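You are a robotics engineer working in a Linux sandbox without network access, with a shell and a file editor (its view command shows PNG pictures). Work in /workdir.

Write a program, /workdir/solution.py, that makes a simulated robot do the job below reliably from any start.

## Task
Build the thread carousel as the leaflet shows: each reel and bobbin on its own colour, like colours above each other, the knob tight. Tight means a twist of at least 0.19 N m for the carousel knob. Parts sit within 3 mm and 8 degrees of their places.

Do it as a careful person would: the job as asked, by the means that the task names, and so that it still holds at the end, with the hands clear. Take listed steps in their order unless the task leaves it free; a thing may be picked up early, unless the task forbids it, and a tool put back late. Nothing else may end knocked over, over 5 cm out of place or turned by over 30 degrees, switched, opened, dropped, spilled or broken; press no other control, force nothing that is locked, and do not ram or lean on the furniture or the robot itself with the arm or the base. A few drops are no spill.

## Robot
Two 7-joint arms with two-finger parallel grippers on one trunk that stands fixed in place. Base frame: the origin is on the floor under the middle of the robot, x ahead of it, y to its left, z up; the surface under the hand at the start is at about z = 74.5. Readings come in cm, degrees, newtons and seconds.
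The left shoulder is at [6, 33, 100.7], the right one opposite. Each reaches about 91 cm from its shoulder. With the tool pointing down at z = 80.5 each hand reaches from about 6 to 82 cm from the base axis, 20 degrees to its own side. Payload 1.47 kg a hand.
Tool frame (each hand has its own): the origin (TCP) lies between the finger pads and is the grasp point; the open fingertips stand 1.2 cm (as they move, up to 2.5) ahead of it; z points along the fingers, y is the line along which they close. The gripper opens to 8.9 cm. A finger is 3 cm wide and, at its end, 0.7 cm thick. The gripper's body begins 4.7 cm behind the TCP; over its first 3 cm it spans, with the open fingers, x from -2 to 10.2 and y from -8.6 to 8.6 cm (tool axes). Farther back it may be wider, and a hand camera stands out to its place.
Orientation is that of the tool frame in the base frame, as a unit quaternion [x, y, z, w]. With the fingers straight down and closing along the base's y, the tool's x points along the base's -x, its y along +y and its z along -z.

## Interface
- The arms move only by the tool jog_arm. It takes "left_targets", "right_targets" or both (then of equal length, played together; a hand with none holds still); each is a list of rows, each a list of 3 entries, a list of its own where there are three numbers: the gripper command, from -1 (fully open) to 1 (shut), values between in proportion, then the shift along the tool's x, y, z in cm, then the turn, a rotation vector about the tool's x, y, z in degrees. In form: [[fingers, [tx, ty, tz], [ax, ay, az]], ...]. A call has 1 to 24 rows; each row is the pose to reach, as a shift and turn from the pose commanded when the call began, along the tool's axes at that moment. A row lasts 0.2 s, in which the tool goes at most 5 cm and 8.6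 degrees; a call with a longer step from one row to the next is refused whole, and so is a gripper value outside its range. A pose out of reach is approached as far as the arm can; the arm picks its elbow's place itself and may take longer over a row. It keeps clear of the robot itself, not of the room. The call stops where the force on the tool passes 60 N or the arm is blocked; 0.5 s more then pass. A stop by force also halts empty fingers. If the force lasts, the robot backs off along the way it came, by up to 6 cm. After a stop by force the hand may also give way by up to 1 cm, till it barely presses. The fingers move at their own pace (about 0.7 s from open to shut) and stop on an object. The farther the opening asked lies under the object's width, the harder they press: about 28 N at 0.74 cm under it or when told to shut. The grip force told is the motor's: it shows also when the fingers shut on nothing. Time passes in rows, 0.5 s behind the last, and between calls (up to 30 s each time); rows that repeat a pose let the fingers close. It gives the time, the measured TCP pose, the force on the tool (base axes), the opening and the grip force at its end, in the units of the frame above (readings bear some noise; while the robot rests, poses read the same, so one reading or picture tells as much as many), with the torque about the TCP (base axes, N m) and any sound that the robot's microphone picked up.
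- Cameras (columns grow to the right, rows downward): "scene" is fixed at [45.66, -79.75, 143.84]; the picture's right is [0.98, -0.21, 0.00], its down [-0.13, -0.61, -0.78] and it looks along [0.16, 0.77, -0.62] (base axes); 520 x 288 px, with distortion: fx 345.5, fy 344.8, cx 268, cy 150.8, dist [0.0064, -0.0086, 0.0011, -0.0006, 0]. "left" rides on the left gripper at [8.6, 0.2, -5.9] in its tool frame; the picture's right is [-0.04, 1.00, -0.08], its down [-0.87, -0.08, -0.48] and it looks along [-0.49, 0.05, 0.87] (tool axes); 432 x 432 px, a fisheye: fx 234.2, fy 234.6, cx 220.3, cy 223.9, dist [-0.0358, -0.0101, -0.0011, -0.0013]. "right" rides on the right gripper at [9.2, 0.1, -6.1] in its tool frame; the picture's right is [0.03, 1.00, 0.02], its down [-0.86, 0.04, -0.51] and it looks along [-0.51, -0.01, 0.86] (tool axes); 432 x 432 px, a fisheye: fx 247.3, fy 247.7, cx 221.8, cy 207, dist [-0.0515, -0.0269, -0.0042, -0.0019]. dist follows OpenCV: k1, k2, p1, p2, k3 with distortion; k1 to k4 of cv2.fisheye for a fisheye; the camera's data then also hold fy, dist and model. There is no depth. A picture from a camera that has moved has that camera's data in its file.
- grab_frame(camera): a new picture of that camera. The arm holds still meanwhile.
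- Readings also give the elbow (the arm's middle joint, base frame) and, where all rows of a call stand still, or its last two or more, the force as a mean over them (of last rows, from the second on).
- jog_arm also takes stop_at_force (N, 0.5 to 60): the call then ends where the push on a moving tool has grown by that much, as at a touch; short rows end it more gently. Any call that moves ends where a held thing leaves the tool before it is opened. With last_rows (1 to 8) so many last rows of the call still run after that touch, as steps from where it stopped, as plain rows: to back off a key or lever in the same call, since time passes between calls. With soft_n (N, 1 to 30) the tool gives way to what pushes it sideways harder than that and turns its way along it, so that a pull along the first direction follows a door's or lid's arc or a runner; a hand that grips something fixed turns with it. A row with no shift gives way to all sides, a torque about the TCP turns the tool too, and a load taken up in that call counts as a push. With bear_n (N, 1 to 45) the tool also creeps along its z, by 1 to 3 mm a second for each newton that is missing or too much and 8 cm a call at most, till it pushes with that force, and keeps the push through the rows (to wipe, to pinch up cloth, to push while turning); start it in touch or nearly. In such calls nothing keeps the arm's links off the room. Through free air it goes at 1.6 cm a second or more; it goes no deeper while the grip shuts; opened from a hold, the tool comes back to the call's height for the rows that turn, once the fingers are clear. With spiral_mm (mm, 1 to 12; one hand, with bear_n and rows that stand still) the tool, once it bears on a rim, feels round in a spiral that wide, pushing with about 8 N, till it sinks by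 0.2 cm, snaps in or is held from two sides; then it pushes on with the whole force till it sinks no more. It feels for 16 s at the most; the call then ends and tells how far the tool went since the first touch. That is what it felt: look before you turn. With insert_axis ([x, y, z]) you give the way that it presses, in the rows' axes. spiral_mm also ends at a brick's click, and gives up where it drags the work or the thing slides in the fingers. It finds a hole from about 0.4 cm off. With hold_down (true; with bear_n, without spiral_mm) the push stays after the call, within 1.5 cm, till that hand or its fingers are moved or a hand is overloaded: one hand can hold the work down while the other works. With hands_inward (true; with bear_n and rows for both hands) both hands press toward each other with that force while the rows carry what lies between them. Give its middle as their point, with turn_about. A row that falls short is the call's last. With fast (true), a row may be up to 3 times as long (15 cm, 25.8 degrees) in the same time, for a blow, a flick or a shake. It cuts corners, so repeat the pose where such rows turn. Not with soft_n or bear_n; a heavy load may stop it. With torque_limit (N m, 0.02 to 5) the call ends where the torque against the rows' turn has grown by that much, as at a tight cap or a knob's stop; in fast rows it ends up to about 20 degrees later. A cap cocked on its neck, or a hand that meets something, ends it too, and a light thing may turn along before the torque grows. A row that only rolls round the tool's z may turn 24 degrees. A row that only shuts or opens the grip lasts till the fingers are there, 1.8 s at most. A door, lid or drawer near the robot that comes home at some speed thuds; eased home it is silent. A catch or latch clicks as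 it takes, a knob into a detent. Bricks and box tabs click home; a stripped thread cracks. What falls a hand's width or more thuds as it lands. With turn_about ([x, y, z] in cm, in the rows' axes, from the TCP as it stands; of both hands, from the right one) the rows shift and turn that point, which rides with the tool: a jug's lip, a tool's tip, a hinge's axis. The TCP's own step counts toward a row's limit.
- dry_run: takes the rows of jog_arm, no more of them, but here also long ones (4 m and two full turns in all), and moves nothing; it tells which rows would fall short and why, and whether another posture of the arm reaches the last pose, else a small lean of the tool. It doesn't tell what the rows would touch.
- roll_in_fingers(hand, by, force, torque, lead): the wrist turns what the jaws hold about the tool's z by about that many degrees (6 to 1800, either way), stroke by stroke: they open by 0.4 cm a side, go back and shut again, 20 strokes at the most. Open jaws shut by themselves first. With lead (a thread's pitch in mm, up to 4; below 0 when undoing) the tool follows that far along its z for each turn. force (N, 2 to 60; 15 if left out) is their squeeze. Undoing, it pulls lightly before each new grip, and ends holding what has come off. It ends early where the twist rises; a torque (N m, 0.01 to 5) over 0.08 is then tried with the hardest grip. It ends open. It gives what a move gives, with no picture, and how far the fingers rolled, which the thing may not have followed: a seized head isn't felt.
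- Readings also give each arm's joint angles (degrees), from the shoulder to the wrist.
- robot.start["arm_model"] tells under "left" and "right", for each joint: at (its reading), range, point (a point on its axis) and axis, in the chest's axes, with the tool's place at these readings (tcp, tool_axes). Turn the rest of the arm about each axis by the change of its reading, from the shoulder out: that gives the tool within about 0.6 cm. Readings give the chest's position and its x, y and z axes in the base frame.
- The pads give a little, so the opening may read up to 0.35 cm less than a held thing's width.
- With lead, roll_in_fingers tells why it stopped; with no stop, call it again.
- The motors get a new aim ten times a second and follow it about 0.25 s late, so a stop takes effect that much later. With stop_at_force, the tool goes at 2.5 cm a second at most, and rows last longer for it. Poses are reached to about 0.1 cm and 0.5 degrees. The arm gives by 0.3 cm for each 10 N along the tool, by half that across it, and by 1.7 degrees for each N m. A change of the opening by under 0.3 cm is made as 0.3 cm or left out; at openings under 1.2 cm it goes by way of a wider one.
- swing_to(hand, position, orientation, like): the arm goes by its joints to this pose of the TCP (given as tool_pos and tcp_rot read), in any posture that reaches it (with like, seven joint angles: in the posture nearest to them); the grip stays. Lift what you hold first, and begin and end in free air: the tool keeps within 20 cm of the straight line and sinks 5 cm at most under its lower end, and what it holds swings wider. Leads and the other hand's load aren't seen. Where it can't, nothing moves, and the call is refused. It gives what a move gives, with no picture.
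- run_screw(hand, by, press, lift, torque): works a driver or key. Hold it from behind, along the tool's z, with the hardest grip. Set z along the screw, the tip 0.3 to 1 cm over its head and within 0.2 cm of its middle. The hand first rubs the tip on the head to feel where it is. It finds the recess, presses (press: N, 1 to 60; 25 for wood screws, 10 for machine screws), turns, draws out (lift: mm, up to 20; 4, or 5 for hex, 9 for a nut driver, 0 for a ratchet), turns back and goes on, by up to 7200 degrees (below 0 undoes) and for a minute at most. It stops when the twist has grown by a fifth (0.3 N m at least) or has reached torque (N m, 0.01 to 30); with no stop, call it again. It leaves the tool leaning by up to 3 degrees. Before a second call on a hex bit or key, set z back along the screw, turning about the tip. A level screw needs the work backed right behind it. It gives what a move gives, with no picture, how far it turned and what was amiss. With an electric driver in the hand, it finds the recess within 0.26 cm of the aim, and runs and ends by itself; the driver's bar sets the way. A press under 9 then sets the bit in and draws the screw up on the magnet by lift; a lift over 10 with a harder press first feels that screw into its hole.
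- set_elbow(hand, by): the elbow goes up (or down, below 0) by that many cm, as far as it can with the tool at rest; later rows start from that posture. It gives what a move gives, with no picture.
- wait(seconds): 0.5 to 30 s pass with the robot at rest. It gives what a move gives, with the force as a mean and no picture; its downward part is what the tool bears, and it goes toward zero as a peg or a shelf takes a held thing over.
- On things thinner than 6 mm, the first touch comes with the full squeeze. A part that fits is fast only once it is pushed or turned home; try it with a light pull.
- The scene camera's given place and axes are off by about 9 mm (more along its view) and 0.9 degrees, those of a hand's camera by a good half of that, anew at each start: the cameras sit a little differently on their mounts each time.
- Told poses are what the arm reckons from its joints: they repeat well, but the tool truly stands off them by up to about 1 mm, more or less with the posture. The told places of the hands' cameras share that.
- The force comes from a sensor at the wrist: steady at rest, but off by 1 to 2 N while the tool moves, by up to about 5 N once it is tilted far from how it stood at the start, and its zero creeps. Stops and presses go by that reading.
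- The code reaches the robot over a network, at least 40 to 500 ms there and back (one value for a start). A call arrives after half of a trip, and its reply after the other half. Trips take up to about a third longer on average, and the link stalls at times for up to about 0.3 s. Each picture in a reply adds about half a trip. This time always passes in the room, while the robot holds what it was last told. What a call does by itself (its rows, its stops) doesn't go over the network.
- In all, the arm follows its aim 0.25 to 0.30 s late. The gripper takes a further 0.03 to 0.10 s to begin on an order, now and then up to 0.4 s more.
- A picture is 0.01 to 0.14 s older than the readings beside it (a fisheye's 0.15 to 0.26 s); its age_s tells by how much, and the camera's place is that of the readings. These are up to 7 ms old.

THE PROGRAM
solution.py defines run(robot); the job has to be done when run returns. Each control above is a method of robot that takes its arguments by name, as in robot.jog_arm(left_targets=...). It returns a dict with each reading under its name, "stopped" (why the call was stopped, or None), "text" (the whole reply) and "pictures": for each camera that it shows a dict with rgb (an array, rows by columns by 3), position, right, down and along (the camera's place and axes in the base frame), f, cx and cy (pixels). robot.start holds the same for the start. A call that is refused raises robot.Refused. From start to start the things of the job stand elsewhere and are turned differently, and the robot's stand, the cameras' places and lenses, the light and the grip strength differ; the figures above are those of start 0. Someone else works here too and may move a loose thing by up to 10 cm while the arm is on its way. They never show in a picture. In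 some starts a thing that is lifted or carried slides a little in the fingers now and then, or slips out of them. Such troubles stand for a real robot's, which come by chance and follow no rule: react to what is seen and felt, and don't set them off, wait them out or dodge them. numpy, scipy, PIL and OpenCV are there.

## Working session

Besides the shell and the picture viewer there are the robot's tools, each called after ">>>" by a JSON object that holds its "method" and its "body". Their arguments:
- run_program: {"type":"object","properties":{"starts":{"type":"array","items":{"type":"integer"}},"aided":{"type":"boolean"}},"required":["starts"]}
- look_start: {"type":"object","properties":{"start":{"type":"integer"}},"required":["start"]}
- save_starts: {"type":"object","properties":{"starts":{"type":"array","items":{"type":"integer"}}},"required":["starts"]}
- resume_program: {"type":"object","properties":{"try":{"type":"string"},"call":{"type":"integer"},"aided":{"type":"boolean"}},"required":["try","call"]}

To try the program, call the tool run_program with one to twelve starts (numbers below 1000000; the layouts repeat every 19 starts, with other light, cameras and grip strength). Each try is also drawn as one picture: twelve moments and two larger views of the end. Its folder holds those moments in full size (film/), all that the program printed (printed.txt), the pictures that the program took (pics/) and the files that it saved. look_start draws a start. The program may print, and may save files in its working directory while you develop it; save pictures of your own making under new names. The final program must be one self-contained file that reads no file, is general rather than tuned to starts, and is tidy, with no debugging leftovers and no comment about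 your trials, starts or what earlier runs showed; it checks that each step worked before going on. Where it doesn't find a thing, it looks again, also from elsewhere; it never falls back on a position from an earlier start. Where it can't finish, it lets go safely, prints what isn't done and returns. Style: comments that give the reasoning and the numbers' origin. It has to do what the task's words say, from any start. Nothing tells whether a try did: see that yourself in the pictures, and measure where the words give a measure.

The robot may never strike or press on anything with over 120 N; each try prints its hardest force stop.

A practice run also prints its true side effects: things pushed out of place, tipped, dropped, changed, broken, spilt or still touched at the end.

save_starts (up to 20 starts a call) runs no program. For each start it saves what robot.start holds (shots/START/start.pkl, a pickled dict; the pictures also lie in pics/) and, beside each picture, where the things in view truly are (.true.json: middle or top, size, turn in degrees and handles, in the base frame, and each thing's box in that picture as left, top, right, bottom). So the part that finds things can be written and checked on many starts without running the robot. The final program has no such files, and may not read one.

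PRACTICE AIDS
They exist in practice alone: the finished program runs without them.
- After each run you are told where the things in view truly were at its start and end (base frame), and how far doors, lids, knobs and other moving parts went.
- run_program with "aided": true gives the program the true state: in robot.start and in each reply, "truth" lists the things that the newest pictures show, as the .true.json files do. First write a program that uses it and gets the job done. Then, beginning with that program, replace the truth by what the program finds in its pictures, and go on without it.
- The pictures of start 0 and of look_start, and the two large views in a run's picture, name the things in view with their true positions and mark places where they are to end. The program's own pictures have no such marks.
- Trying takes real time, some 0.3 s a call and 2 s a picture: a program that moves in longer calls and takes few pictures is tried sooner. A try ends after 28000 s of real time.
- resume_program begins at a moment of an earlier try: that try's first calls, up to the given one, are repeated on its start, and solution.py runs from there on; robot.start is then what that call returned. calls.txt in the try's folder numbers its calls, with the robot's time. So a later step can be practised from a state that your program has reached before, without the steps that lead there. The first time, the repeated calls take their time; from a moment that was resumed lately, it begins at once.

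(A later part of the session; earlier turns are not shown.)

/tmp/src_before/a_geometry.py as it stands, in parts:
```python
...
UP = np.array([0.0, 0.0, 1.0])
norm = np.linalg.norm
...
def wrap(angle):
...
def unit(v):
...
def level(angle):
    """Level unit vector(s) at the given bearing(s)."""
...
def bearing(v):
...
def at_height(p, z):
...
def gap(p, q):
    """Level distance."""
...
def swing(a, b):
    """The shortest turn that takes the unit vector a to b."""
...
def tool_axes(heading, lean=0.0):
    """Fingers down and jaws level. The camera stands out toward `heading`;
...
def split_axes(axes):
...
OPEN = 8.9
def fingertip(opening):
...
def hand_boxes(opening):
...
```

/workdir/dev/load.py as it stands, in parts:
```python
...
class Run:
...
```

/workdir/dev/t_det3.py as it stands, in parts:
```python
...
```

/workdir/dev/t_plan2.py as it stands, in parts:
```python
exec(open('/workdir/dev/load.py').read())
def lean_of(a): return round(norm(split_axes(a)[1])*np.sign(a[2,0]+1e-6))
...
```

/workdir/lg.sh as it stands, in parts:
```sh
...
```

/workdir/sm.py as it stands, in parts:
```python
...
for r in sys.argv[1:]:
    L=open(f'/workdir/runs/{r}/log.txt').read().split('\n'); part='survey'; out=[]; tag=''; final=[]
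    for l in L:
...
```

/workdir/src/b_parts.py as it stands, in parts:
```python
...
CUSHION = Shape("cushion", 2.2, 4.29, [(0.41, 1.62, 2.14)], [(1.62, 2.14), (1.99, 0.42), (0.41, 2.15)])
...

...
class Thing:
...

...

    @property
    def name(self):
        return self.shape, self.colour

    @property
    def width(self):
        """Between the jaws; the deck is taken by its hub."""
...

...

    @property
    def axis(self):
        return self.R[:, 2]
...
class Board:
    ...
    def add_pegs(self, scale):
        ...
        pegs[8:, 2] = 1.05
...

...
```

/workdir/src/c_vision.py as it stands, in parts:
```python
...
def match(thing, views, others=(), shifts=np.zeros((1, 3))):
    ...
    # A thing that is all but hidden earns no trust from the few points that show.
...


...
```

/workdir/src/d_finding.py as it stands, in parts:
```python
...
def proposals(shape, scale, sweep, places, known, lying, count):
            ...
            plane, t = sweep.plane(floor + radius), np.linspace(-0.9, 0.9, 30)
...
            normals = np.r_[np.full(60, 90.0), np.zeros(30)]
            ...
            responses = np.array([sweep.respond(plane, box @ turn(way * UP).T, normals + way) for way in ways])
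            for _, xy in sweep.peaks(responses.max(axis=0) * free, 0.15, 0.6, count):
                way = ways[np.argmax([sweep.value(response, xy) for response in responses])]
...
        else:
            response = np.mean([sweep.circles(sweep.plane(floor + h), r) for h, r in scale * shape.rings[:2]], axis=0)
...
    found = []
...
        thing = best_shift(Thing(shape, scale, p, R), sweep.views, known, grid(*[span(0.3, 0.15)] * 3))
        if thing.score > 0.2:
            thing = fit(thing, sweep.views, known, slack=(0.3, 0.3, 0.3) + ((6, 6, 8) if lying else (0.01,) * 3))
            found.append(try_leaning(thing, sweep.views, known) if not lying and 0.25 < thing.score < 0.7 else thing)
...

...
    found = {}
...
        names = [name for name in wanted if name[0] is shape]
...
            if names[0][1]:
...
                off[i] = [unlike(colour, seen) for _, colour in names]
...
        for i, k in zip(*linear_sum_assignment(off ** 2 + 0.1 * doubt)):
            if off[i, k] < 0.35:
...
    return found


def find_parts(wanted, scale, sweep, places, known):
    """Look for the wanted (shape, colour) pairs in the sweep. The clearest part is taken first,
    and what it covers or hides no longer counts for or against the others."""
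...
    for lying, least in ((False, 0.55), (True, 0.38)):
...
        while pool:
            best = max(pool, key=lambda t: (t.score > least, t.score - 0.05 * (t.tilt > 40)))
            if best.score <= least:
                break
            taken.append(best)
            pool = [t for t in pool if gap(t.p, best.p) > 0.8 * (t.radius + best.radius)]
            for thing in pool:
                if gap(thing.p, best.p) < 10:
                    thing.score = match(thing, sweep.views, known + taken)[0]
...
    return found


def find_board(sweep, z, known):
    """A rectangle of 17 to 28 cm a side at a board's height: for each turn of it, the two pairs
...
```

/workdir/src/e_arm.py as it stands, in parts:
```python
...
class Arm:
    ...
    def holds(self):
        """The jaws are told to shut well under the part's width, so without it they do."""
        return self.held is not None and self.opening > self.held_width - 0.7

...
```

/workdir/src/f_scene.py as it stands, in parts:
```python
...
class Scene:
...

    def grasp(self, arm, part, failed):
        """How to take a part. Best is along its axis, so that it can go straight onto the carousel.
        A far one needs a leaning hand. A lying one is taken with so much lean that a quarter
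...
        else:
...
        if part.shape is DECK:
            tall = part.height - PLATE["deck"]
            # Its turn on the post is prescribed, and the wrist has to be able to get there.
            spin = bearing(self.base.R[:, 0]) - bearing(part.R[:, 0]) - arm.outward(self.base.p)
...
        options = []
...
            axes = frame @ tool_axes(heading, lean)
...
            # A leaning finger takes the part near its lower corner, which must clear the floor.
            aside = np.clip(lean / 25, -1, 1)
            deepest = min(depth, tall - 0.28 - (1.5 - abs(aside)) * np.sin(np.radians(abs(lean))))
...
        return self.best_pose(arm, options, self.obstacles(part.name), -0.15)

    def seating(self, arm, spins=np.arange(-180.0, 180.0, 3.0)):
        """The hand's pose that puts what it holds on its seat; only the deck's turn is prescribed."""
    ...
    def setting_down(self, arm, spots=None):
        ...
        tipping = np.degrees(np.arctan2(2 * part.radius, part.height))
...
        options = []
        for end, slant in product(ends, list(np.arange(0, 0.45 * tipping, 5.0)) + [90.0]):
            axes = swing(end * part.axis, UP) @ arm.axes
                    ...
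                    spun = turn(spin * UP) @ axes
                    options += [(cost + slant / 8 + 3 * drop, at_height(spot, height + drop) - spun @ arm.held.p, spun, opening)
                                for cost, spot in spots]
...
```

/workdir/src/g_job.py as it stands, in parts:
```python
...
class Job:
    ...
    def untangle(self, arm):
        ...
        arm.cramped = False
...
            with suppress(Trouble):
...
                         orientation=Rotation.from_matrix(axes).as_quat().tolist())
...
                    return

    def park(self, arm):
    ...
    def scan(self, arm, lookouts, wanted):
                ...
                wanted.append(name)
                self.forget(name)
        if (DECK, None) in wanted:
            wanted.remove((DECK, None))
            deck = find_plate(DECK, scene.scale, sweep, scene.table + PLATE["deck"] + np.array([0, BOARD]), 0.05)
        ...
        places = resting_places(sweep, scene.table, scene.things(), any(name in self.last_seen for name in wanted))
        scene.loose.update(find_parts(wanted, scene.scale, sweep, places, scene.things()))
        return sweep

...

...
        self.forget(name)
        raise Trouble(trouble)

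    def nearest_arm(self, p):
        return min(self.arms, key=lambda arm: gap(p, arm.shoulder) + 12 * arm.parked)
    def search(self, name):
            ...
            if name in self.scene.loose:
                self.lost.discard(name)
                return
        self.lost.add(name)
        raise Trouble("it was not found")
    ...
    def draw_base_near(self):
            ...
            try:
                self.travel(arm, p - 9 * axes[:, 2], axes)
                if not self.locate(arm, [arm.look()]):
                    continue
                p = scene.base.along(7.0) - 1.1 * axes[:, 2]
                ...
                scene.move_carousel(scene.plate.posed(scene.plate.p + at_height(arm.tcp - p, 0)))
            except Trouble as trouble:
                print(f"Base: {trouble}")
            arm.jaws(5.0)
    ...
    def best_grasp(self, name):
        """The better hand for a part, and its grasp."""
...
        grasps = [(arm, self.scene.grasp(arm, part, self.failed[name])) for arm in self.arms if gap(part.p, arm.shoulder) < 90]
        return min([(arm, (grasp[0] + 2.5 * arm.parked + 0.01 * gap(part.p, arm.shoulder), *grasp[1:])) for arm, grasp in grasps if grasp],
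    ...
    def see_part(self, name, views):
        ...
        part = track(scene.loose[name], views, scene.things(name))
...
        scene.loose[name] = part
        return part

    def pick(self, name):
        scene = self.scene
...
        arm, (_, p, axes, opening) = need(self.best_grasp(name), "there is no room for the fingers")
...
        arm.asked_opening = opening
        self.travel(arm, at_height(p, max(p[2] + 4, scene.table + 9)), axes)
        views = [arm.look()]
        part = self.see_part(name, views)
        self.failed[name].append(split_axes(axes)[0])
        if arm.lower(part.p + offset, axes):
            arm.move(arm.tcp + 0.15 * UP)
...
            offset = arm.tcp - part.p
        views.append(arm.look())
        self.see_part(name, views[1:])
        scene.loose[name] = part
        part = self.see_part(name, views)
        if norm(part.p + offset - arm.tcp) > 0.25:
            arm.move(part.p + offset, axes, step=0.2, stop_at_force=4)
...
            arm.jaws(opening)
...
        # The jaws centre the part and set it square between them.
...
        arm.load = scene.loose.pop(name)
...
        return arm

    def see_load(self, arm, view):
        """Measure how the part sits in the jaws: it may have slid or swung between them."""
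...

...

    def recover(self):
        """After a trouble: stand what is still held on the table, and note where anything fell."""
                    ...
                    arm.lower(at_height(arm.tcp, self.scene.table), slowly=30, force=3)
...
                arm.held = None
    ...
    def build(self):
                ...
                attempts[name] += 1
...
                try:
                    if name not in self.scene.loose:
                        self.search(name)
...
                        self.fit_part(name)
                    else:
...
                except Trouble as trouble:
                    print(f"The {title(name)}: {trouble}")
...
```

View /workdir/dev/o.png

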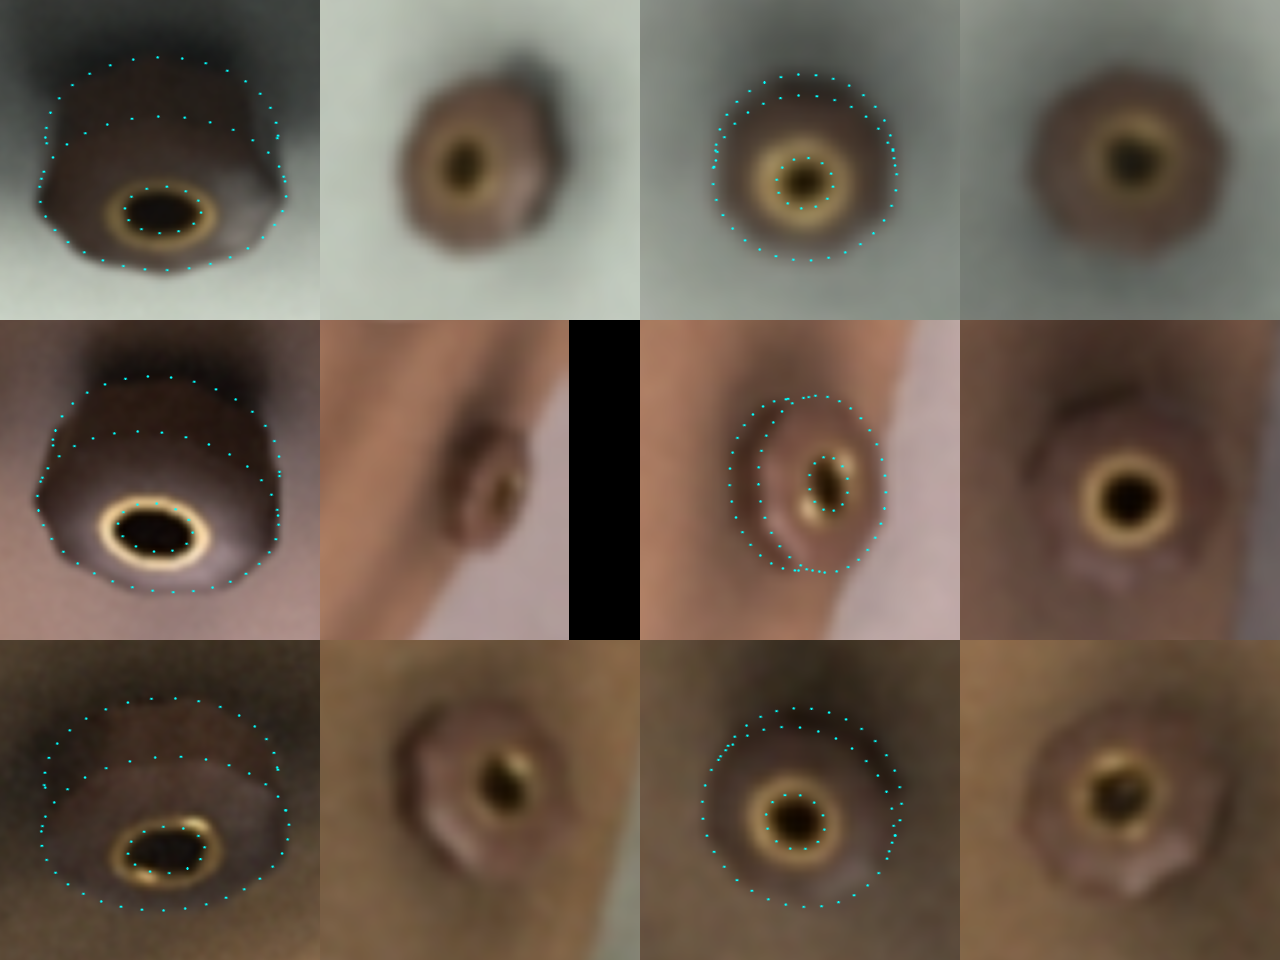

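```bash
cd /workdir && cp -r src /tmp/src_before && cat > /tmp/e.py <<'E'
exec(open('/workdir/dev/ed.py').read())
sub('src/b_parts.py','''KNOB = Shape("knob", 1.8, 2.79, [(0.58, 1.48, 1.36)], [(1.48, 1.37), (1.62, 0.42), (0.58, 1.36)])''',
'''KNOB = Shape("knob", 1.8, 2.79, [(0.58, 1.48, 1.36), (0, 0.58, 0.75)], [(1.48, 1.37), (1.62, 0.42), (0.58, 1.36), (0, 0.75)])''')
sub('src/b_parts.py','''    @property
    def axis(self):''','''    def across(self, closing):
        """Its width for jaws that close along this line: on its sides or on its ends."""
        return self.height if abs(self.axis @ closing) > 0.7 else self.width

    @property
    def axis(self):''')
sub('src/c_vision.py','''    return total / max(count, 0.3 * whole)''','''    return total / max(count, (0.3 if len(views) < 3 else 1.2) * whole)''')
sub('src/d_finding.py','''            box = np.vstack([grid(t * height / 2, [-radius, radius], [0]), grid([-height / 2, height / 2], t[::2] * radius, [0])])''',
'''            half = scale * np.ptp(shape.rings[shape.rings[:, 1] > 0.45 * shape.width, 0]) / 2
            box = np.vstack([grid(t * half, [-radius, radius], [0]), grid([-half, half], t[::2] * radius, [0])])''')
sub('src/d_finding.py','''                guesses.append((value, at_height(xy, floor + radius), swing(UP, level(way))))
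''','''                guesses += [(at_height(xy, floor + radius), swing(UP, end * level(way)))
                            for end in ((1,) if shape in REVERSIBLE else (1, -1))]
''')
sub('src/d_finding.py','''            for value, xy in sweep.peaks(responses.max''','''            for _, xy in sweep.peaks(responses.max''')
sub('src/d_finding.py','''            guesses += [(value, at_height(xy, floor + height / 2), None)
                        for value, xy in sweep.peaks(response * free, 0.15, 0.8, count)]''','''            guesses += [(at_height(xy, floor + height / 2), None) for _, xy in sweep.peaks(response * free, 0.15, 0.8, count)]''')
sub('src/d_finding.py','for _, p, R in guesses:','for p, R in guesses:')
sub('src/d_finding.py','((3, 3, 8) if lying','((6, 6, 8) if lying')
between('src/d_finding.py','def find_parts','def find_board','''def name_parts(wanted, things, views, known):
    """Share the wanted names out among these things: by colour, and to the clearer of two."""
    found = {}
    for shape in dict.fromkeys(shape for shape, _ in wanted):
        names = [name for name in wanted if name[0] is shape]
        alike = [thing for thing in things if thing.shape is shape]
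        off = np.zeros((len(alike), len(names)))
        for i, thing in enumerate(alike):
            if names[0][1]:
                seen = thread_tint(thing, views, [t for t in known + things if t is not thing])
                off[i] = [unlike(colour, seen) for _, colour in names]
        doubt = np.array([1 - thing.score for thing in alike])[:, None]
        for i, k in zip(*linear_sum_assignment(off ** 2 + 0.1 * doubt)):
            if off[i, k] < 0.35:
                alike[i].colour = names[k][1]
                found[names[k]] = alike[i]
    return found


def find_parts(wanted, scale, sweep, places, known):
    """Look for the wanted (shape, colour) pairs in the sweep. The clearest part is taken first,
    and what it covers or hides no longer counts for or against the others."""
    found, taken, pool = {}, [], []
    # Real parts score 0.45 to 0.9, chance patterns up to 0.35.
    for lying, least in ((False, 0.55), (True, 0.38)):
        missing = [name[0] for name in wanted if name not in found]
        for shape in dict.fromkeys(missing):
            pool += proposals(shape, scale, sweep, places, known + taken, lying, missing.count(shape) + 3)
        while pool:
            best = max(pool, key=lambda t: (t.score > least, t.score - 0.05 * (t.tilt > 40)))
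            if best.score <= least:
                break
            taken.append(best)
            pool = [t for t in pool if gap(t.p, best.p) > 0.8 * (t.radius + best.radius)]
            for thing in pool:
                if gap(thing.p, best.p) < 10:
                    thing.score = match(thing, sweep.views, known + taken)[0]
        found = name_parts(wanted, taken, sweep.views, known)
    return found


''')
sub('src/b_parts.py','''        rims = [peg + (0.65 if k == 8 else 0.25) * level(np.arange(0, 360, 60)) for k, peg in enumerate(pegs)]
        self.pegs = self.top + scale * np.vstack(rims) @ self.R.T''','''        rims = [peg + (0.75 if k == 8 else 0.3) * level(np.arange(0, 360, 45)) for k, peg in enumerate(pegs)]
        self.pegs = self.top + scale * np.vstack(rims + [pegs]) @ self.R.T''')
sub('src/e_arm.py','''    @property
    def holds(self):''','''    @property
    def held_width(self):
        return self.held.across([0, 1, 0])

    @property
    def holds(self):''')
sub('src/e_arm.py','self.opening > self.held.width - 0.7','self.opening > self.held_width - 0.7')
between('src/f_scene.py','    def grasp(','    def seating(','''    def grasp(self, arm, part, failed):
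        """How to take a part. Best is along its axis, so that it can go straight onto the carousel.
        A far one needs a leaning hand. A lying one is taken with so much lean that a quarter
        turn of the hand stands it up, or else anyhow, to be laid where there is room for that."""
        if part.tilt < 40:
            frame, top, tall, depth = swing(UP, part.axis), part.along(part.shape.height), part.height, DEPTH[part.shape]
            ways = [(heading, lean, (lean > 0) * 0.5 + (lean > 10) * 3 + lean / 25)
                    for heading in np.arange(0.0, 360.0, 7.5) for lean in (0, 5, 10, 20, 27, 35, 42, 50)]
        else:
            frame, top, tall, depth = np.eye(3), part.p + part.radius * UP, part.width, part.radius + 0.8
            by_sides = {55: 0, 50: 0.3, -30: 0.6, 45: 0.9, -25: 1.2, -20: 1.5, 0: 6, 15: 6.5, 30: 7}
            by_ends = {0: 7, 15: 7.3, 30: 7.6, 45: 8}
            ways = [(bearing(part.axis) + 90 * k, lean, cost)
                    for k, leans in enumerate((by_sides, by_ends) * 2) for lean, cost in leans.items()]
        if part.shape is DECK:
            tall = part.height - PLATE["deck"]
            # Its turn on the post is prescribed, and the wrist has to be able to get there.
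            spin = bearing(self.base.R[:, 0]) - bearing(part.R[:, 0]) - arm.outward(self.base.p)
            ways = [way for way in ways if abs(wrap(way[0] + spin)) < 125]
        options = []
        for heading, lean, cost in ways:
            axes = frame @ tool_axes(heading, lean)
            width = part.across(axes[:, 1])
            cost += 8.0 * sum(abs(wrap(2 * (heading - other))) < 50 for other in failed)
            cost += 6.0 * (part.shape not in REVERSIBLE and axes[:, 2] @ part.axis > 0.1)
            # A leaning finger takes the part near its lower corner, which must clear the floor.
            aside = np.clip(lean / 25, -1, 1)
            deepest = min(depth, tall - 0.28 - (1.5 - abs(aside)) * np.sin(np.radians(abs(lean))))
            for extra, deep, shift, play in ((0, 1, 0, 1.8), (0.4, 1, 0, 1.1), (0.9, 1, 0.5, 1.1), (0.9, 1, -0.5, 1.1),
                                             (2.0, 0.65 if part.tilt < 40 else 0.8, 0, 1.1), (5, 1, 1, 0.7), (5, 1, -1, 0.7)):
                if abs(aside + shift) <= 1 and width + play < OPEN:
                    p = top - deep * deepest * frame[:, 2] - axes @ [-aside - shift, 0, fingertip(width)]
                    options.append((cost + extra, p, axes, width + play))
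        return self.best_pose(arm, options, self.obstacles(part.name), -0.15)

''')
sub('src/f_scene.py','''            corners = box_corners(hand_boxes(part.width + 1.5)[:2]).reshape(-1, 3) - arm.held.p
''','')
sub('src/f_scene.py','''        options = []
        for end, slant in''','''        opening = min(arm.held_width + 1.5, OPEN)
        corners = box_corners(hand_boxes(opening)[:2]).reshape(-1, 3) - arm.held.p
        options = []
        for end, slant in''')
sub('src/f_scene.py','spun, part.width + 1.5)','spun, opening)')
sub('src/g_job.py','''        arm.call("swing_to", hand=arm.side, position=p.tolist(), like=arm.plain_posture(p, axes).tolist(),
                 orientation=Rotation.from_matrix(axes).as_quat().tolist())
''','''        # A swing that would stray too far is refused; then it is tried in two halves.
        for share in (1.0, 0.5, 1.0):
            like = (1 - share) * arm.read("joint angles") + share * arm.plain_posture(p, axes)
            with suppress(Trouble):
                arm.call("swing_to", hand=arm.side, position=p.tolist(), like=like.tolist(),
                         orientation=Rotation.from_matrix(axes).as_quat().tolist())
                if share == 1.0:
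                    return
''')
sub('src/g_job.py','if part.score < 0.35:','if part.score < 0.28:')
between('src/g_job.py','    def pick(','    def see_load(','''    def pick(self, name):
        scene = self.scene
        part = scene.loose[name] = scene.settled(scene.loose[name])
        arm, (_, p, axes, opening) = need(self.best_grasp(name), "there is no room for the fingers")
        offset, width = p - part.p, part.across(axes[:, 1])
        arm.asked_opening = opening
        self.travel(arm, at_height(p, max(p[2] + 4, scene.table + 9)), axes)
        views = [arm.look()]
        part = self.see_part(name, views)
        self.failed[name].append(split_axes(axes)[0])
        if arm.lower(part.p + offset, axes):
            arm.move(arm.tcp + 0.15 * UP)
            if arm.tcp[2] - (part.p + offset)[2] > 0.4 * DEPTH[part.shape]:
                self.doubt(name, "the fingers met something")
            offset = arm.tcp - part.p
        views.append(arm.look())
        self.see_part(name, views[1:])
        scene.loose[name] = part
        part = self.see_part(name, views)
        if norm(part.p + offset - arm.tcp) > 0.25:
            arm.move(part.p + offset, axes, step=0.2, stop_at_force=4)
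        arm.jaws(width - 1.2)
        if abs(arm.opening - width) > 0.35:
            arm.jaws(opening)
            self.doubt(name, "the jaws missed it")
        # The jaws centre the part and set it square between them.
        self.failed[name].clear()
        arm.load = scene.loose.pop(name)
        held, square = arm.held, [1, 0, 1] if width == part.width else [0, 1, 0]
        arm.held = held.posed(held.p * [1, 0, 1], swing(held.axis, unit(held.axis * square)) @ held.R)
        return arm

''')
sub('src/g_job.py','''            self.forget(name)
            raise Trouble("it is no longer there")
''','''            self.doubt(name, "it is no longer there")
''')
sub('src/g_job.py','''    def nearest_arm(''','''    def doubt(self, name, trouble):
        """The part is not as it was believed to be, so it has to be looked for anew."""
        self.forget(name)
        raise Trouble(trouble)

    def nearest_arm(''')
sub('src/g_job.py','self.let_go(arm, arm.held.width + 1.5, 4)','self.let_go(arm, arm.held_width + 1.5, 4)')
sub('src/g_job.py','''    def recover(self):''','''    def make_room(self, name):
        """No hand fits round a part: put its nearest neighbour aside."""
        loose = self.scene.loose
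        for other in sorted(loose, key=lambda other: gap(loose[other].p, loose[name].p))[1:]:
            if gap(loose[other].p, loose[name].p) < loose[other].radius + 6 and self.best_grasp(other):
                return self.set_down(self.pick(other))
        self.doubt(name, "there is no room for the fingers")

    def recover(self):''')
between('src/g_job.py','                need(attempts[name] <= 8','                except Trouble as trouble:\n                    print(f"The {title(name)}','''                need(attempts[name] <= 14, f"the {title(name)} could not be fitted")
                try:
                    if name not in self.scene.loose:
                        self.search(name)
                    elif self.best_grasp(name):
                        self.fit_part(name)
                    else:
                        self.make_room(name)
''')
sub('src/g_job.py','''                self.lost.discard(name)
                return self.scene.loose[name]
''','''                self.lost.discard(name)
                return
''')
sub('src/g_job.py','''        scene.loose.update(find_parts(wanted, scene.scale, sweep, places, scene.things()))
''','''        scene.loose.update(find_parts(wanted, scene.scale, sweep, places, scene.things()))
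''')
sub('src/g_job.py','''        part = self.scene.loose[name]
        grasps =''','''        part = self.scene.settled(self.scene.loose[name])
        grasps =''')
sub('src/g_job.py','''            self.travel(arm, p - 9 * axes[:, 2], axes)
            try:
''','''            try:
                self.travel(arm, p - 9 * axes[:, 2], axes)
''')
E
python /tmp/e.py && ./mk.sh && cat > dev/t_fall.py <<'E'
# redo every search of the stress runs offline
exec(open('/workdir/dev/load.py').read())
import re
for run in sys.argv[1:]:
    R=Run(run); L=open(R.dir+'/log.txt').read().split('\n'); looks=[]; started=False
    for l in L:
        m=re.search(r'look (\d+) (\S+)',l)
        if m: looks=looks+[int(m[1])] if m[2].endswith('<scan') else []
        if 'PART' in l: started=True
        m=re.search(r'found (.*?) (NOT|0\.\d\d.*)',l)
        if m:
            if looks and started and m[1]!='deck':
                name=next(n for n in NAMES if title(n)==m[1]); G=[R.get(i) for i in looks]; S=G[-1][0].scene; V=[g[2] for g in G]; E=np.array([v.eye[:2] for v in V]); t0=time.time()
                sw=Sweep(V,E.min(0)-16,E.max(0)+16); S.loose.pop(name,None)
                F=find_parts([name],S.scale,sw,resting_places(sw,S.table,S.things(),True),S.things()); f=F.get(name)
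                print(run[-2:],m[1],'|',m[2][:28].replace('  ',' '),'->',f and f'{f.score:.2f} {f.p} t{f.tilt:.0f} {f.axis if f.tilt>40 else ""}',flush=True)
            looks=[]
E
(python dev/t_fall.py 015_start29 > /tmp/f1.txt 2>&1 &  python dev/t_fall.py 015_start30 015_start31 > /tmp/f2.txt 2>&1; wait); cat /tmp/f1.txt /tmp/f2.txt
```

```text
29 spacer | 0.72 [53.35 15.86 76.79] err -> 0.72 [53.35 15.85 76.81] t88 [-0.31  0.95  0.03]
29 black reel | 0.56 [48.34 26.68 76.87] at  -> 0.56 [48.34 26.68 76.87] t90 [-0.46  0.89  0.  ]
29 purple reel | 0.56 [54.4 23.93 76.97] at  -> 0.56 [54.4  23.93 76.96] t89 [0.85 0.53 0.02]
29 blue reel | 0.81 [60.12 32.23 77.69] at  -> 0.81 [60.12 32.23 77.69] t0 
29 green reel | 0.74 [57.36 26.98 77.7 ] err -> 0.74 [57.36 26.99 77.7 ] t0 
29 orange reel | 0.50 [49.43 15.2 76.89] err -> 0.50 [49.43 15.2  76.91] t90 [-0.99  0.17 -0.01]
29 red reel | 0.75 [65.16 26.1 77.63] at  -> 0.75 [65.16 26.1  77.63] t0 
29 yellow reel | 0.74 [64.85 9.12 76.94] at  -> 0.74 [64.85  9.12 76.93] t0 
29 green bobbin | 0.77 [45.62 11.24 75.04] at  -> 0.77 [45.62 11.24 75.05] t0 
29 black bobbin | NOT -> None
29 black bobbin | 0.52 [50.6  5.59 75.5 ] err -> 0.52 [50.6   5.59 75.5 ] t93 [ 0.99  0.13 -0.05]
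29 black bobbin | 0.40 [50.56 5.66 75.62] err -> 0.40 [50.56  5.66 75.63] t92 [ 0.99  0.16 -0.03]
29 black bobbin | 0.40 [50.55 5.65 75.65] err -> 0.40 [50.56  5.65 75.63] t90 [ 0.99  0.15 -0.01]
29 black bobbin | 0.40 [50.57 5.68 75.64] err -> 0.40 [50.57  5.68 75.62] t91 [ 0.99  0.13 -0.01]
29 purple bobbin | 0.84 [49.42 29.99 76.04] err -> 0.84 [49.42 29.99 76.04] t0 
29 yellow bobbin | 0.54 [61.87 17.37 76.48] err -> 0.54 [61.87 17.37 76.48] t92 [-0.76  0.65 -0.03]
29 dish | 0.58 [ 52.9 -15.44 75.79]  -> 0.65 [ 52.85 -15.44  75.65] t10 
29 cushion | 0.76 [ 43.08 -15.22 75.53]  -> 0.76 [ 43.09 -15.22  75.52] t0 
29 knob | 0.76 [ 46.5 -17.25 75.46]  -> 0.76 [ 46.5  -17.25  75.46] t0 
30 spacer | 0.62 [62.31 6.21 76.74] err -> 0.62 [62.3   6.21 76.77] t89 [0.46 0.89 0.01]
30 blue reel | 0.80 [37.8 35.66 77.59] err -> 0.80 [37.8  35.66 77.59] t0 
30 orange reel | 0.74 [59.22 20.53 78.33] err -> 0.74 [59.22 20.53 78.33] t0 
30 purple reel | 0.61 [45.34 -3.12 78.13] err -> 0.52 [66.36 28.86 77.5 ] t90 [0.3  0.96 0.  ]
30 red reel | 0.61 [76.87 44.78 76.89] err -> 0.61 [76.88 44.79 76.83] t91 [ 0.83  0.56 -0.01]
30 black bobbin | 0.76 [54.37 21.99 76.73] err -> 0.76 [54.37 21.99 76.72] t0 
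30 blue bobbin | 0.77 [66.84 32.69 76.7 ] err -> 0.77 [66.84 32.69 76.69] t0 
30 orange bobbin | 0.59 [78.62 26.62 76.33] err -> 0.59 [78.62 26.63 76.33] t89 [1.   0.01 0.02]
30 dish | 0.71 [48.04 30.24 76.42] at  -> 0.72 [48.01 30.25 76.35] t0 
30 cushion | 0.67 [ 53.64 -10.92 76.5 ]  -> 0.68 [ 53.65 -10.9   76.56] t0 
30 knob | NOT -> 0.39 [ 51.43 -16.27  76.81] t90 [ 0.37 -0.93 -0.01]
30 knob | NOT -> 0.46 [ 51.47 -16.3   76.73] t92 [ 0.35 -0.93 -0.04]
30 knob | 0.75 [46.86 3.33 86.87] at  -> 0.56 [ 51.47 -16.3   76.77] t89 [ 0.34 -0.94  0.01]
31 spacer | 0.60 [64.6  0.3 76.54] err -> 0.61 [64.6   0.3  76.55] t89 [0.22 0.97 0.01]
31 red reel | 0.63 [64.35 31.67 76.5 ] err -> 0.63 [64.35 31.67 76.49] t90 [ 0.47  0.88 -0.01]
31 blue reel | 0.51 [52.03 12.88 76.62] at  -> 0.52 [52.05 12.88 76.62] t89 [ 1.   -0.08  0.01]
31 purple reel | 0.48 [78.57 13.88 77.39] at  -> 0.49 [78.57 13.79 77.43] t94 [-0.04  1.   -0.07]
31 orange reel | 0.74 [71.55 8.77 78.18] at  -> 0.74 [71.56  8.77 78.18] t0 
31 yellow reel | 0.70 [48.36 13.  77.4 ] err -> 0.70 [48.37 13.   77.4 ] t0 
31 green bobbin | 0.80 [53.92 8.88 75.75] err -> 0.80 [53.92  8.88 75.75] t0 
31 orange bobbin | 0.83 [55.  13.35 75.71] err -> 0.83 [55.   13.35 75.71] t0 
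31 black bobbin | 0.63 [51.75 19.  76.08] err -> 0.63 [51.75 19.   76.09] t89 [-0.49  0.87  0.02]
31 red bobbin | 0.78 [66.52 14.62 76.45] err -> 0.78 [66.53 14.62 76.45] t0 
31 dish | 0.67 [ 57.74 -26.65 76.29]  -> 0.67 [ 57.74 -26.65  76.29] t0 
31 dish | 0.68 [ 51.13 -12.75 75.77]  -> 0.67 [ 51.13 -12.75  75.76] t0 
31 cushion | 0.71 [ 44.24 -28.27 76.15]  -> 0.71 [ 44.23 -28.27  76.13] t0 
31 knob | 0.58 [ 62.94 -32.82 76.86]  -> 0.58 [ 62.94 -32.83  76.86] t0 
```

```bash
cd /workdir && (python dev/t_det2.py "range(19)" > /tmp/f1.txt 2>&1 &  python dev/t_det3.py "range(19)" > /tmp/f2.txt 2>&1; wait); cat /tmp/f1.txt /tmp/f2.txt; ./lg.sh 015_start29 609 625
```

```text
0 14s [0.11 0.15 0.16] 
1 15s [0.06 0.16 0.17] 
2 16s [0.16 0.09 0.12]  [red reel 0.15 t94/90 sc 0.49]
3 12s [0.11 0.16 0.28] 
4 9s [0.19 0.23 0.06]  [blue reel 0.23 t91/90 sc 0.59]
5 7s [0.08 0.07 0.33] 
6 4s [0.13 0.19 0.12] 
7 11s [0.12 0.2  0.06]  [yellow reel 0.13 t0/0 sc 0.47]
8 6s [0.12 0.1  0.3 ]  [black reel 0.32 t93/90 sc 0.56]
9 6s [0.06 0.13 0.23]  [blue reel 0.19 t90/90 sc 0.62]
10 5s [0.09 0.08 0.14] 
11 5s [0.05 0.11 0.16] 
12 9s [0.19 0.26 0.34] 
13 8s [0.14 0.16 0.09]  [black reel 0.15 t15/17 sc 0.66]
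14 6s [0.12 0.09 0.26] 
15 7s [0.09 0.11 0.11]  MISSING yellow reel [46.  40.5 77.5] 0
16 8s [0.09 0.17 0.14]  [red reel 0.21 t94/90 sc 0.49]
17 3s [0.05 0.07 0.12] 
18 4s [0.15 0.24 0.21] 
0:0.58 0.74 0.77 | 1:0.62 0.72 0.54 | 2:0.50 0.60 0.61 | 3:0.53 0.70 0.59 | 4:0.55 0.69 0.64 | 5:0.59 0.68 0.78 | 6:0.72t14 0.66 0.54 | 7:0.58 0.58 0.53 | 8:0.63 0.56 0.68 | 9:0.61 0.69 0.66 | 10:0.63 0.64 0.49 | 11:0.51 0.77 0.77 | 12:0.61 0.58 0.43 | 13:0.54 0.70 0.79 | 14:0.74 0.65 0.55 | 15:0.57 0.67 0.76 | 16:0.54 0.59 0.73 | 17:0.62 0.69 0.72 | 18:0.56 0.62 0.50
[609] look 223 look_from<scan
[609] found dish 0.58 [52.9 -15.44 75.79] at [52.9 -15.44 75.79] tilt 0.0
[610] r travel._dropping [52.91 -15.44 83.6] h0 l0 w7.08 F [1.3 -0.9 1.4] 
[611] look 224 pick<fit_part
[611] track dish 1 sc 0.73 moved [-0.09 -0.04 -0.] -0.0 at [52.81 -15.47 75.96] tilt 0.0
[612] r lower._dropping [52.83 -15.49 78.01] h0 l0 w7.04 F [1.4 -0.8 1.3] 
[613] look 225 pick<fit_part
[613] track dish 1 sc 0.73 moved [-0.08 0. -0.] 0.0 at [52.73 -15.47 75.96] tilt 0.0
[613] track dish 2 sc 0.72 moved [-0.04 -0. 0.] 0.0 at [52.77 -15.48 75.96] tilt 0.0
[614] r jaws._dropping [52.84 -15.5 78.02] h0 l0 w5.16 F [1.3 -0.9 1.4] 
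[615] r travel._dropping [44.35 -1.95 97.4] h0 l0 w5.16 F [1.4 -0.8 0.4] 
[616] look 226 insert<fit_part
[616] load sc 0.81 [-0.11 0.06 2.06] at [44.24 -2.01 95.34] tilt 0.2 | sc 0.81 [-0.11 0.05 2.06] at [44.25 -2. 95.34] tilt 0.2
[616] track deck 1 sc 0.88 moved [0.09 -0.1 0.] -0.1 at [44.42 -2.05 84.97] tilt 0.0
[617] r move._dropping [44.48 -2.02 93.61] h0 l0 w5.16 F [1.3 -0.8 0.5] 
[618] look 227 insert<fit_part
[618] load sc 0.82 [-0.08 0.04 2.06] at [44.4 -2.05 91.55] tilt 0.5 | sc 0.82 [-0.09 0.05 2.06] at [44.39 -2.05 91.55] tilt 0.5
[618] track deck 2 sc 0.87 moved [0.01 0. 0.] -0.0 at [44.43 -2.05 84.97] tilt 0.0
[619] r move._dropping [44.55 -1.98 92.97] h0 l0 w5.16 F [1.2 -0.8 0.3] 
[620] r lower._dropping [44.48 -2. 88.76] h0 l0 w5.16 F [0.9 -1.1 1.6] TOUCH
[621] r jaws._dropping [44.48 -2. 88.76] h0 l0 w5.92 F [1. -0.9 1.5] 
[622] r move._dropping [44.54 -2.02 92.76] h0 l0 w5.92 F [1. -0.9 1.3] 
[623] look 228 is_seated<fit_part
[623] track deck 1 sc 0.62 moved [0.02 -0.02 0.] 0.0 at [44.45 -2.07 84.97] tilt 0.0
[623] track dish 1 sc 0.74 moved [0.03 -0.01 -0.] -0.0 at [44.47 -2.08 86.74] tilt 0.0
[623] PART cushion
[624] r travel._dropping [40.95 -29.93 83.53] h0 l0 w6.2 F [1.1 -0.8 1.3] 
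[625] look 229 pick<fit_part
[625] track cushion 1 sc 0.72 moved [0.01 -0.03 -0.] -0.0 at [40.99 -29.95 75.74] tilt 0.0
```

```bash
cd /workdir && grep -h "dish" runs/013_start6/log.txt | head -5 | cut -c1-150; cat > /tmp/a.py <<'E'
exec(open('/workdir/dev/load.py').read())
V,s,tz,b=survey_of(15,'left'); V=V[-6:]; T=truth_things(V[-1].truth,s); t=[x for x in T if x.name==(REEL,'yellow')][0]
for v in V: P,_,w=visible_outline(t,v,[x for x in T if x is not t]); print(v.eye,len(P),w)
R=Run('014_start20'); idx=[i for i,x in enumerate(R.S) if x['tag'].endswith('<scan')][:13]; W=[R.get(i)[2] for i in idx]; S=R.get(idx[-1]+2)[0].scene
for name,VV in (('right',W[:7]),('left',W[7:])):
    print(name,'y from 56 to -56 by 4')
    for x in range(88,24,-4):
        P=np.array([[x,y,S.table+3] for y in range(56,-57,-4)],float); c=sum(v.sees(P,0.5).astype(int) for v in VV)
        on=[S.on_table[min(int((x-20)*2),139),int(np.clip((y+55)*2,0,219))] for y in range(56,-57,-4)]
        print(x,''.join((str(k) if k else '.')+(' ' if o else "'") for k,o in zip(c,on)))
import json
P=[]
for d in sorted(glob.glob('/workdir/shots/*')):
    for f in glob.glob(d+'/**/*scene.true.json',recursive=True):
        x=json.load(open(f)); x=x if isinstance(x,list) else x.get('things',x)
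        P+=[t['centre'] for t in x if any(w in t['name'] for w in ('reel','bobbin','spacer')) and 'centre' in t]
P=np.array(P); print(P.min(0),P.max(0)); print(P[P[:,0]<46][:,:2].round().tolist())
POS=pickle.load(open('dev/pos.pkl','rb')); Q=np.array([POS[k][n][0] for k in POS for n in POS[k]]); print(Q.min(0),Q.max(0))
E
python /tmp/a.py
```

```text
[29 66s]  found dish 0.73 [ 52.13 -24.13  75.65] at [ 52.13 -24.13  75.65] tilt 15.2
[299 735s] PART dish
[301 740s]  track dish 1 sc 0.69 moved [-0.1   0.   -0.01] 0.1 at [ 52.03 -24.13  75.64] tilt 14.7
[303 745s]  track dish 1 sc 0.67 moved [-0.09 -0.02  0.03] 0.1 at [ 51.95 -24.15  75.66] tilt 14.6
[303 745s]  track dish 2 sc 0.68 moved [-0.04 -0.02  0.  ] 0.0 at [ 52.   -24.15  75.64] tilt 13.2
[ 51.46  13.56 104.08] 81 119
[ 51.69  31.42 104.  ] 107 115
[ 64.79  35.44 104.02] 120 120
[ 64.67  19.5  104.13] 0 120
[ 75.55   9.5  104.07] 0 120
[ 77.74  29.45 104.17] 0 120
right y from 56 to -56 by 4
88 . . . . . . . . . . . . 1 1'2 3 3 3 4 4'5 5 5 4 4 4 4 3 2 
84 . . . . . . . . . . . . 1 2'3'3 3 3 4 4'5 5 5 5 4 4 4 4 3 
80 . . . . . . . . . 1 1 1 1 3 3 3 3 3 4 4 5 5 5 5 4 4 4 4 4 
76 . . . . . . . . 1 1 1 1 1 3 3 3 3 3 4 4 5 5 5 5 4 4 4 4 4 
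72 . . . . . . . . 1 1 1 1 1 3 3 3 3 4 4 5 5 5 5 5 4 4 4 4 4 
68 . . . . . . . 1 1 1 1 1 1 3 3 3 3 4 4 4 4 4 5 4 4 4 4 3 4 
64 . . . . . . . 1 1 1 1 1 1 2 3 3 3 3 3 4 4 6 6 6 5 5 3 3 3 
60 . . . . . . . 1 1 1 1 1 1 2 3 2 3 3 5 6 6 7 7 6 6 6 5 4 3 
56 . . . . . . . . 1 1 1 1 1 2 2 3 3 3 5 5 5 5 7 6 6 5 4 4 4 
52 . . . . . . . . . 1 1 1 1 1 3 3 3 4 6 4 4 4 4 3 4 4 5 4 4 
48 . . . . . . . . . . 1 1 1 2 3 3 3 3 4 3 3 3 4 3 3 3 3 3 3 
44 . . . . . . . . . . 1 1 1 2 2 3 2 2 3 4 3 3 4 4 3 3 3 2 2 
40 . . . . . . . . . . 1 1 1 1 2 1 2 3 3 4 4 4 4 4 3 3 3 2 2 
36 . . . . . . . . . . . 1 1 1 1 1 3 3 4 4 3 4 4 4 3 3 3 2 2 
32 . . . . . . . . . . . 1 . . 1 2 3 3 3 2 3 2 2 2 1 1 3 2 2 
28 .'.'.'. . . . . . . . 1 . . 2 2 3 1 1 1 1 2 2 2 1 1 1 1 2 
left y from 56 to -56 by 4
88 1 2 2 2 4 4 4 4 4 4 3 3 3 3'3 2 1 1 1 1'1 . . . . . . . . 
84 2 2 2 3 4 4 4 4 4 4 4 4 3 3'3'3 2 1 1 1'1 1 . . . . . . . 
80 2 2 3 4 4 4 4 4 4 4 4 4 4 3 3 3 3 1 1 1 1 1 . . . . . . . 
76 2 3 3 4 4 4 4 4 4 4 4 4 4 4 3 3 3 2 1 1 1 1 . . . . . . . 
72 2 3 3 3 4 4 3 3 3 3 3 4 4 4 3 3 3 2 2 1 1 1 . . . . . . . 
68 2 2 2 2 3 3 3 4 4 4 4 4 4 4 4 3 3 2 2 1 1 1 . . . . . . . 
64 1 2 2 3 5 5 5 5 6 5 4 4 5 5 4 2 3 2 2 1 1 1 . . . . . . . 
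60 2 3 3 4 5 5 5 5 6 5 5 5 4 3 3 2 2 2 2 1 1 1 . . . . . . . 
56 3 3 3 4 4 4 5 5 5 5 5 5 5 4 3 3 2 2 2 1 1 1 . . . . . . . 
52 2 2 3 3 3 3 4 3 3 3 5 4 4 4 4 3 2 3 2 1 1 . . . . . . . . 
48 2 2 2 3 3 3 4 3 3 3 3 2 3 3 4 4 2 2 2 . 1 . . . . . . . . 
44 2 2 2 3 3 4 4 4 3 3 3 2 2 2 3 3 2 2 2 . . . . . . . . . . 
40 2 2 2 2 3 3 3 4 3 3 3 2 2 2 2 3 3 2 2 1 . . . . . . . . . 
36 1 1 2 2 2 2 2 3 4 3 3 2 2 2 2 2 2 2 1 1 . . . . . . . . . 
32 1 . 1 1 1 1 2 2 2 1 1 2 2 2 2 2 2 2 2 1 . . . . . . . . . 
28 .'.'.'1 1 2 2 2 2 1 1 1 1 1 2 2 2 2 2 1 . . . . . . . . . 
[43.5  3.8 74.4] [86.5 48.6 79.9]
[[45.0, 29.0], [44.0, 25.0], [46.0, 24.0], [45.0, 29.0], [44.0, 25.0], [46.0, 24.0]]
[ 34.27 -43.77  74.29] [78.51 -4.38 77.34]
```

```bash
cd /workdir && cat > /tmp/a.py <<'E'
exec(open('/workdir/dev/load.py').read())
LEFT=[(SPACER,None)]+[(sh,c) for sh in (REEL,BOBBIN) for c in COLOURS]
ims=[]
for k in (15,7):
    V,s,tz,b=survey_of(k,'left'); V=V[-6:]; T=truth_things(V[-1].truth,s); t=[x for x in T if x.name==(REEL,'yellow')][0]
    print([ [x['centre'] for x in v.truth if 'yellow cotton' in x['name']] for v in V])
    print(match(t,V,[x for x in T if x is not t]), [match(t,[v],[x for x in T if x is not t]) for v in V])
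    ims+=[crop(v,[t],t.p,40,4) for v in sorted(V,key=lambda v:gap(v.eye,t.p))[:4]]
cv2.imwrite('/workdir/dev/o.png',np.vstack([np.hstack(ims[k:k+4]) for k in (0,4)])[...,::-1])
E
python /tmp/a.py
```

```text
[[[46.0, 40.5, 77.5]], [[46.0, 40.5, 77.5]], [[46.0, 40.5, 77.5]], [[46.0, 40.5, 77.5]], [[46.0, 40.5, 77.5]], [[46.0, 40.5, 77.5]]]
[0.61] [array([0.57]), array([0.59]), array([0.65]), array([0.]), array([0.]), array([0.])]
[[[74.7, 19.4, 76.0]], [[74.7, 19.4, 76.0]], [[74.7, 19.4, 76.0]], [[74.7, 19.4, 76.0]], [[74.7, 19.4, 76.0]], [[74.7, 19.4, 76.0]]]
[0.42] [array([0.44]), array([0.28]), array([0.34]), array([0.48]), array([0.56]), array([0.41])]
```

```bash
cd /workdir && cat > /tmp/a.py <<'E'
exec(open('/workdir/dev/load.py').read())
LEFT=[(SPACER,None)]+[(sh,c) for sh in (REEL,BOBBIN) for c in COLOURS]
_p=proposals
def proposals(*a):
    r=_p(*a); print(a[0].name,a[5],[(t.p.round(1).tolist(),round(t.score,2)) for t in r if gap(t.p,[46,40.5,0])<3]); return r
_n=name_parts
def name_parts(w,things,*a):
    r=_n(w,things,*a); print([(t.shape.name,t.colour,t.p.round(1).tolist(),round(t.score,2)) for t in things if t not in r.values() or gap(t.p,[46,40.5,0])<3])
    for t in things:
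        if gap(t.p,[46,40.5,0])<3: s=thread_tint(t,a[0],[x for x in things if x is not t]); print(s,[round(unlike(c,s),2) for c in COLOURS])
    return r
V,s,tz,b=survey_of(15,'left'); V=V[-6:]
F=find_parts(LEFT,s,(W:=Sweep(V,(36,-5),(92,56))),resting_places(W,tz,[b],False),[b])
E
python /tmp/a.py
```

```text
spacer False []
reel False []
bobbin False [([46.5, 40.1, 76.1], np.float64(0.22))]
[]
reel True []
[]
```

```bash
cd /workdir && cat > /tmp/a.py <<'E'
exec(open('/workdir/dev/load.py').read())
V,s,tz,b=survey_of(15,'left'); V=V[-6:]
W=Sweep(V,(36,-5),(92,56))
print(tz,s)
for dz in (0,.4,.8,1.0,1.2):
    response = np.mean([W.circles(W.plane(tz+dz + h), r) for h, r in s * REEL.rings[:2]], axis=0)
    print(dz,[(round(float(v),2),xy.round(1).tolist()) for v,xy in W.peaks(response,.1,.8,14)])
t=Thing(REEL,s,[46,40.5,77.5])
ims=[crop(v,[t],t.p,40,4) for v in V[:3]]
cv2.imwrite('/workdir/dev/o.png',np.hstack(ims)[...,::-1])
E
python /tmp/a.py
```

```text
75.36010076471045 0.987032685207239
0 [(0.81, [72.1, 30.2]), (0.37, [57.8, 33.2]), (0.35, [69.4, 39.9]), (0.32, [59.6, 21.3]), (0.32, [59.3, 38.3]), (0.24, [60.0, 27.4]), (0.23, [83.9, 5.3]), (0.19, [84.8, 1.4]), (0.18, [65.1, 0.6]), (0.18, [83.1, 23.0]), (0.17, [83.2, 24.6]), (0.16, [82.1, 6.0]), (0.16, [61.0, 2.6]), (0.16, [51.5, 34.8])]
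0.4 [(0.72, [57.9, 33.3]), (0.68, [59.4, 38.3]), (0.66, [69.3, 39.8]), (0.65, [59.6, 21.2]), (0.63, [60.1, 27.2]), (0.45, [72.0, 30.2]), (0.25, [84.6, 1.5]), (0.23, [83.7, 5.5]), (0.17, [83.0, 24.7]), (0.16, [81.0, 5.8]), (0.15, [89.5, 3.5]), (0.15, [83.0, 22.2]), (0.15, [89.1, 11.1]), (0.14, [56.6, 37.3])]
0.8 [(0.86, [59.6, 21.2]), (0.86, [57.9, 33.3]), (0.85, [60.1, 27.2]), (0.78, [59.4, 38.2]), (0.73, [69.2, 39.6]), (0.28, [84.5, 1.6]), (0.25, [83.7, 22.9]), (0.21, [83.6, 5.5]), (0.2, [71.9, 30.4]), (0.18, [67.9, 3.1]), (0.18, [83.8, 25.5]), (0.16, [84.8, 4.1]), (0.16, [84.9, 25.2]), (0.14, [81.8, 6.0])]
1.0 [(0.73, [57.9, 33.2]), (0.73, [59.6, 21.2]), (0.73, [60.1, 27.1]), (0.66, [59.4, 38.1]), (0.64, [69.1, 39.5]), (0.28, [84.4, 1.7]), (0.26, [83.6, 22.9]), (0.2, [83.7, 25.5]), (0.2, [71.8, 29.7]), (0.19, [83.5, 5.6]), (0.19, [67.9, 3.3]), (0.18, [84.6, 4.2]), (0.18, [64.1, 1.3]), (0.17, [60.5, 2.9])]
1.2 [(0.51, [57.9, 33.2]), (0.5, [59.6, 21.2]), (0.5, [60.1, 27.1]), (0.48, [59.4, 38.1]), (0.47, [69.0, 39.5]), (0.27, [84.3, 1.8]), (0.25, [83.6, 23.0]), (0.24, [71.8, 29.7]), (0.21, [64.1, 1.4]), (0.2, [84.5, 4.3]), (0.19, [60.5, 3.1]), (0.19, [83.5, 24.7]), (0.18, [49.6, 24.6]), (0.18, [67.8, 3.4])]
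```

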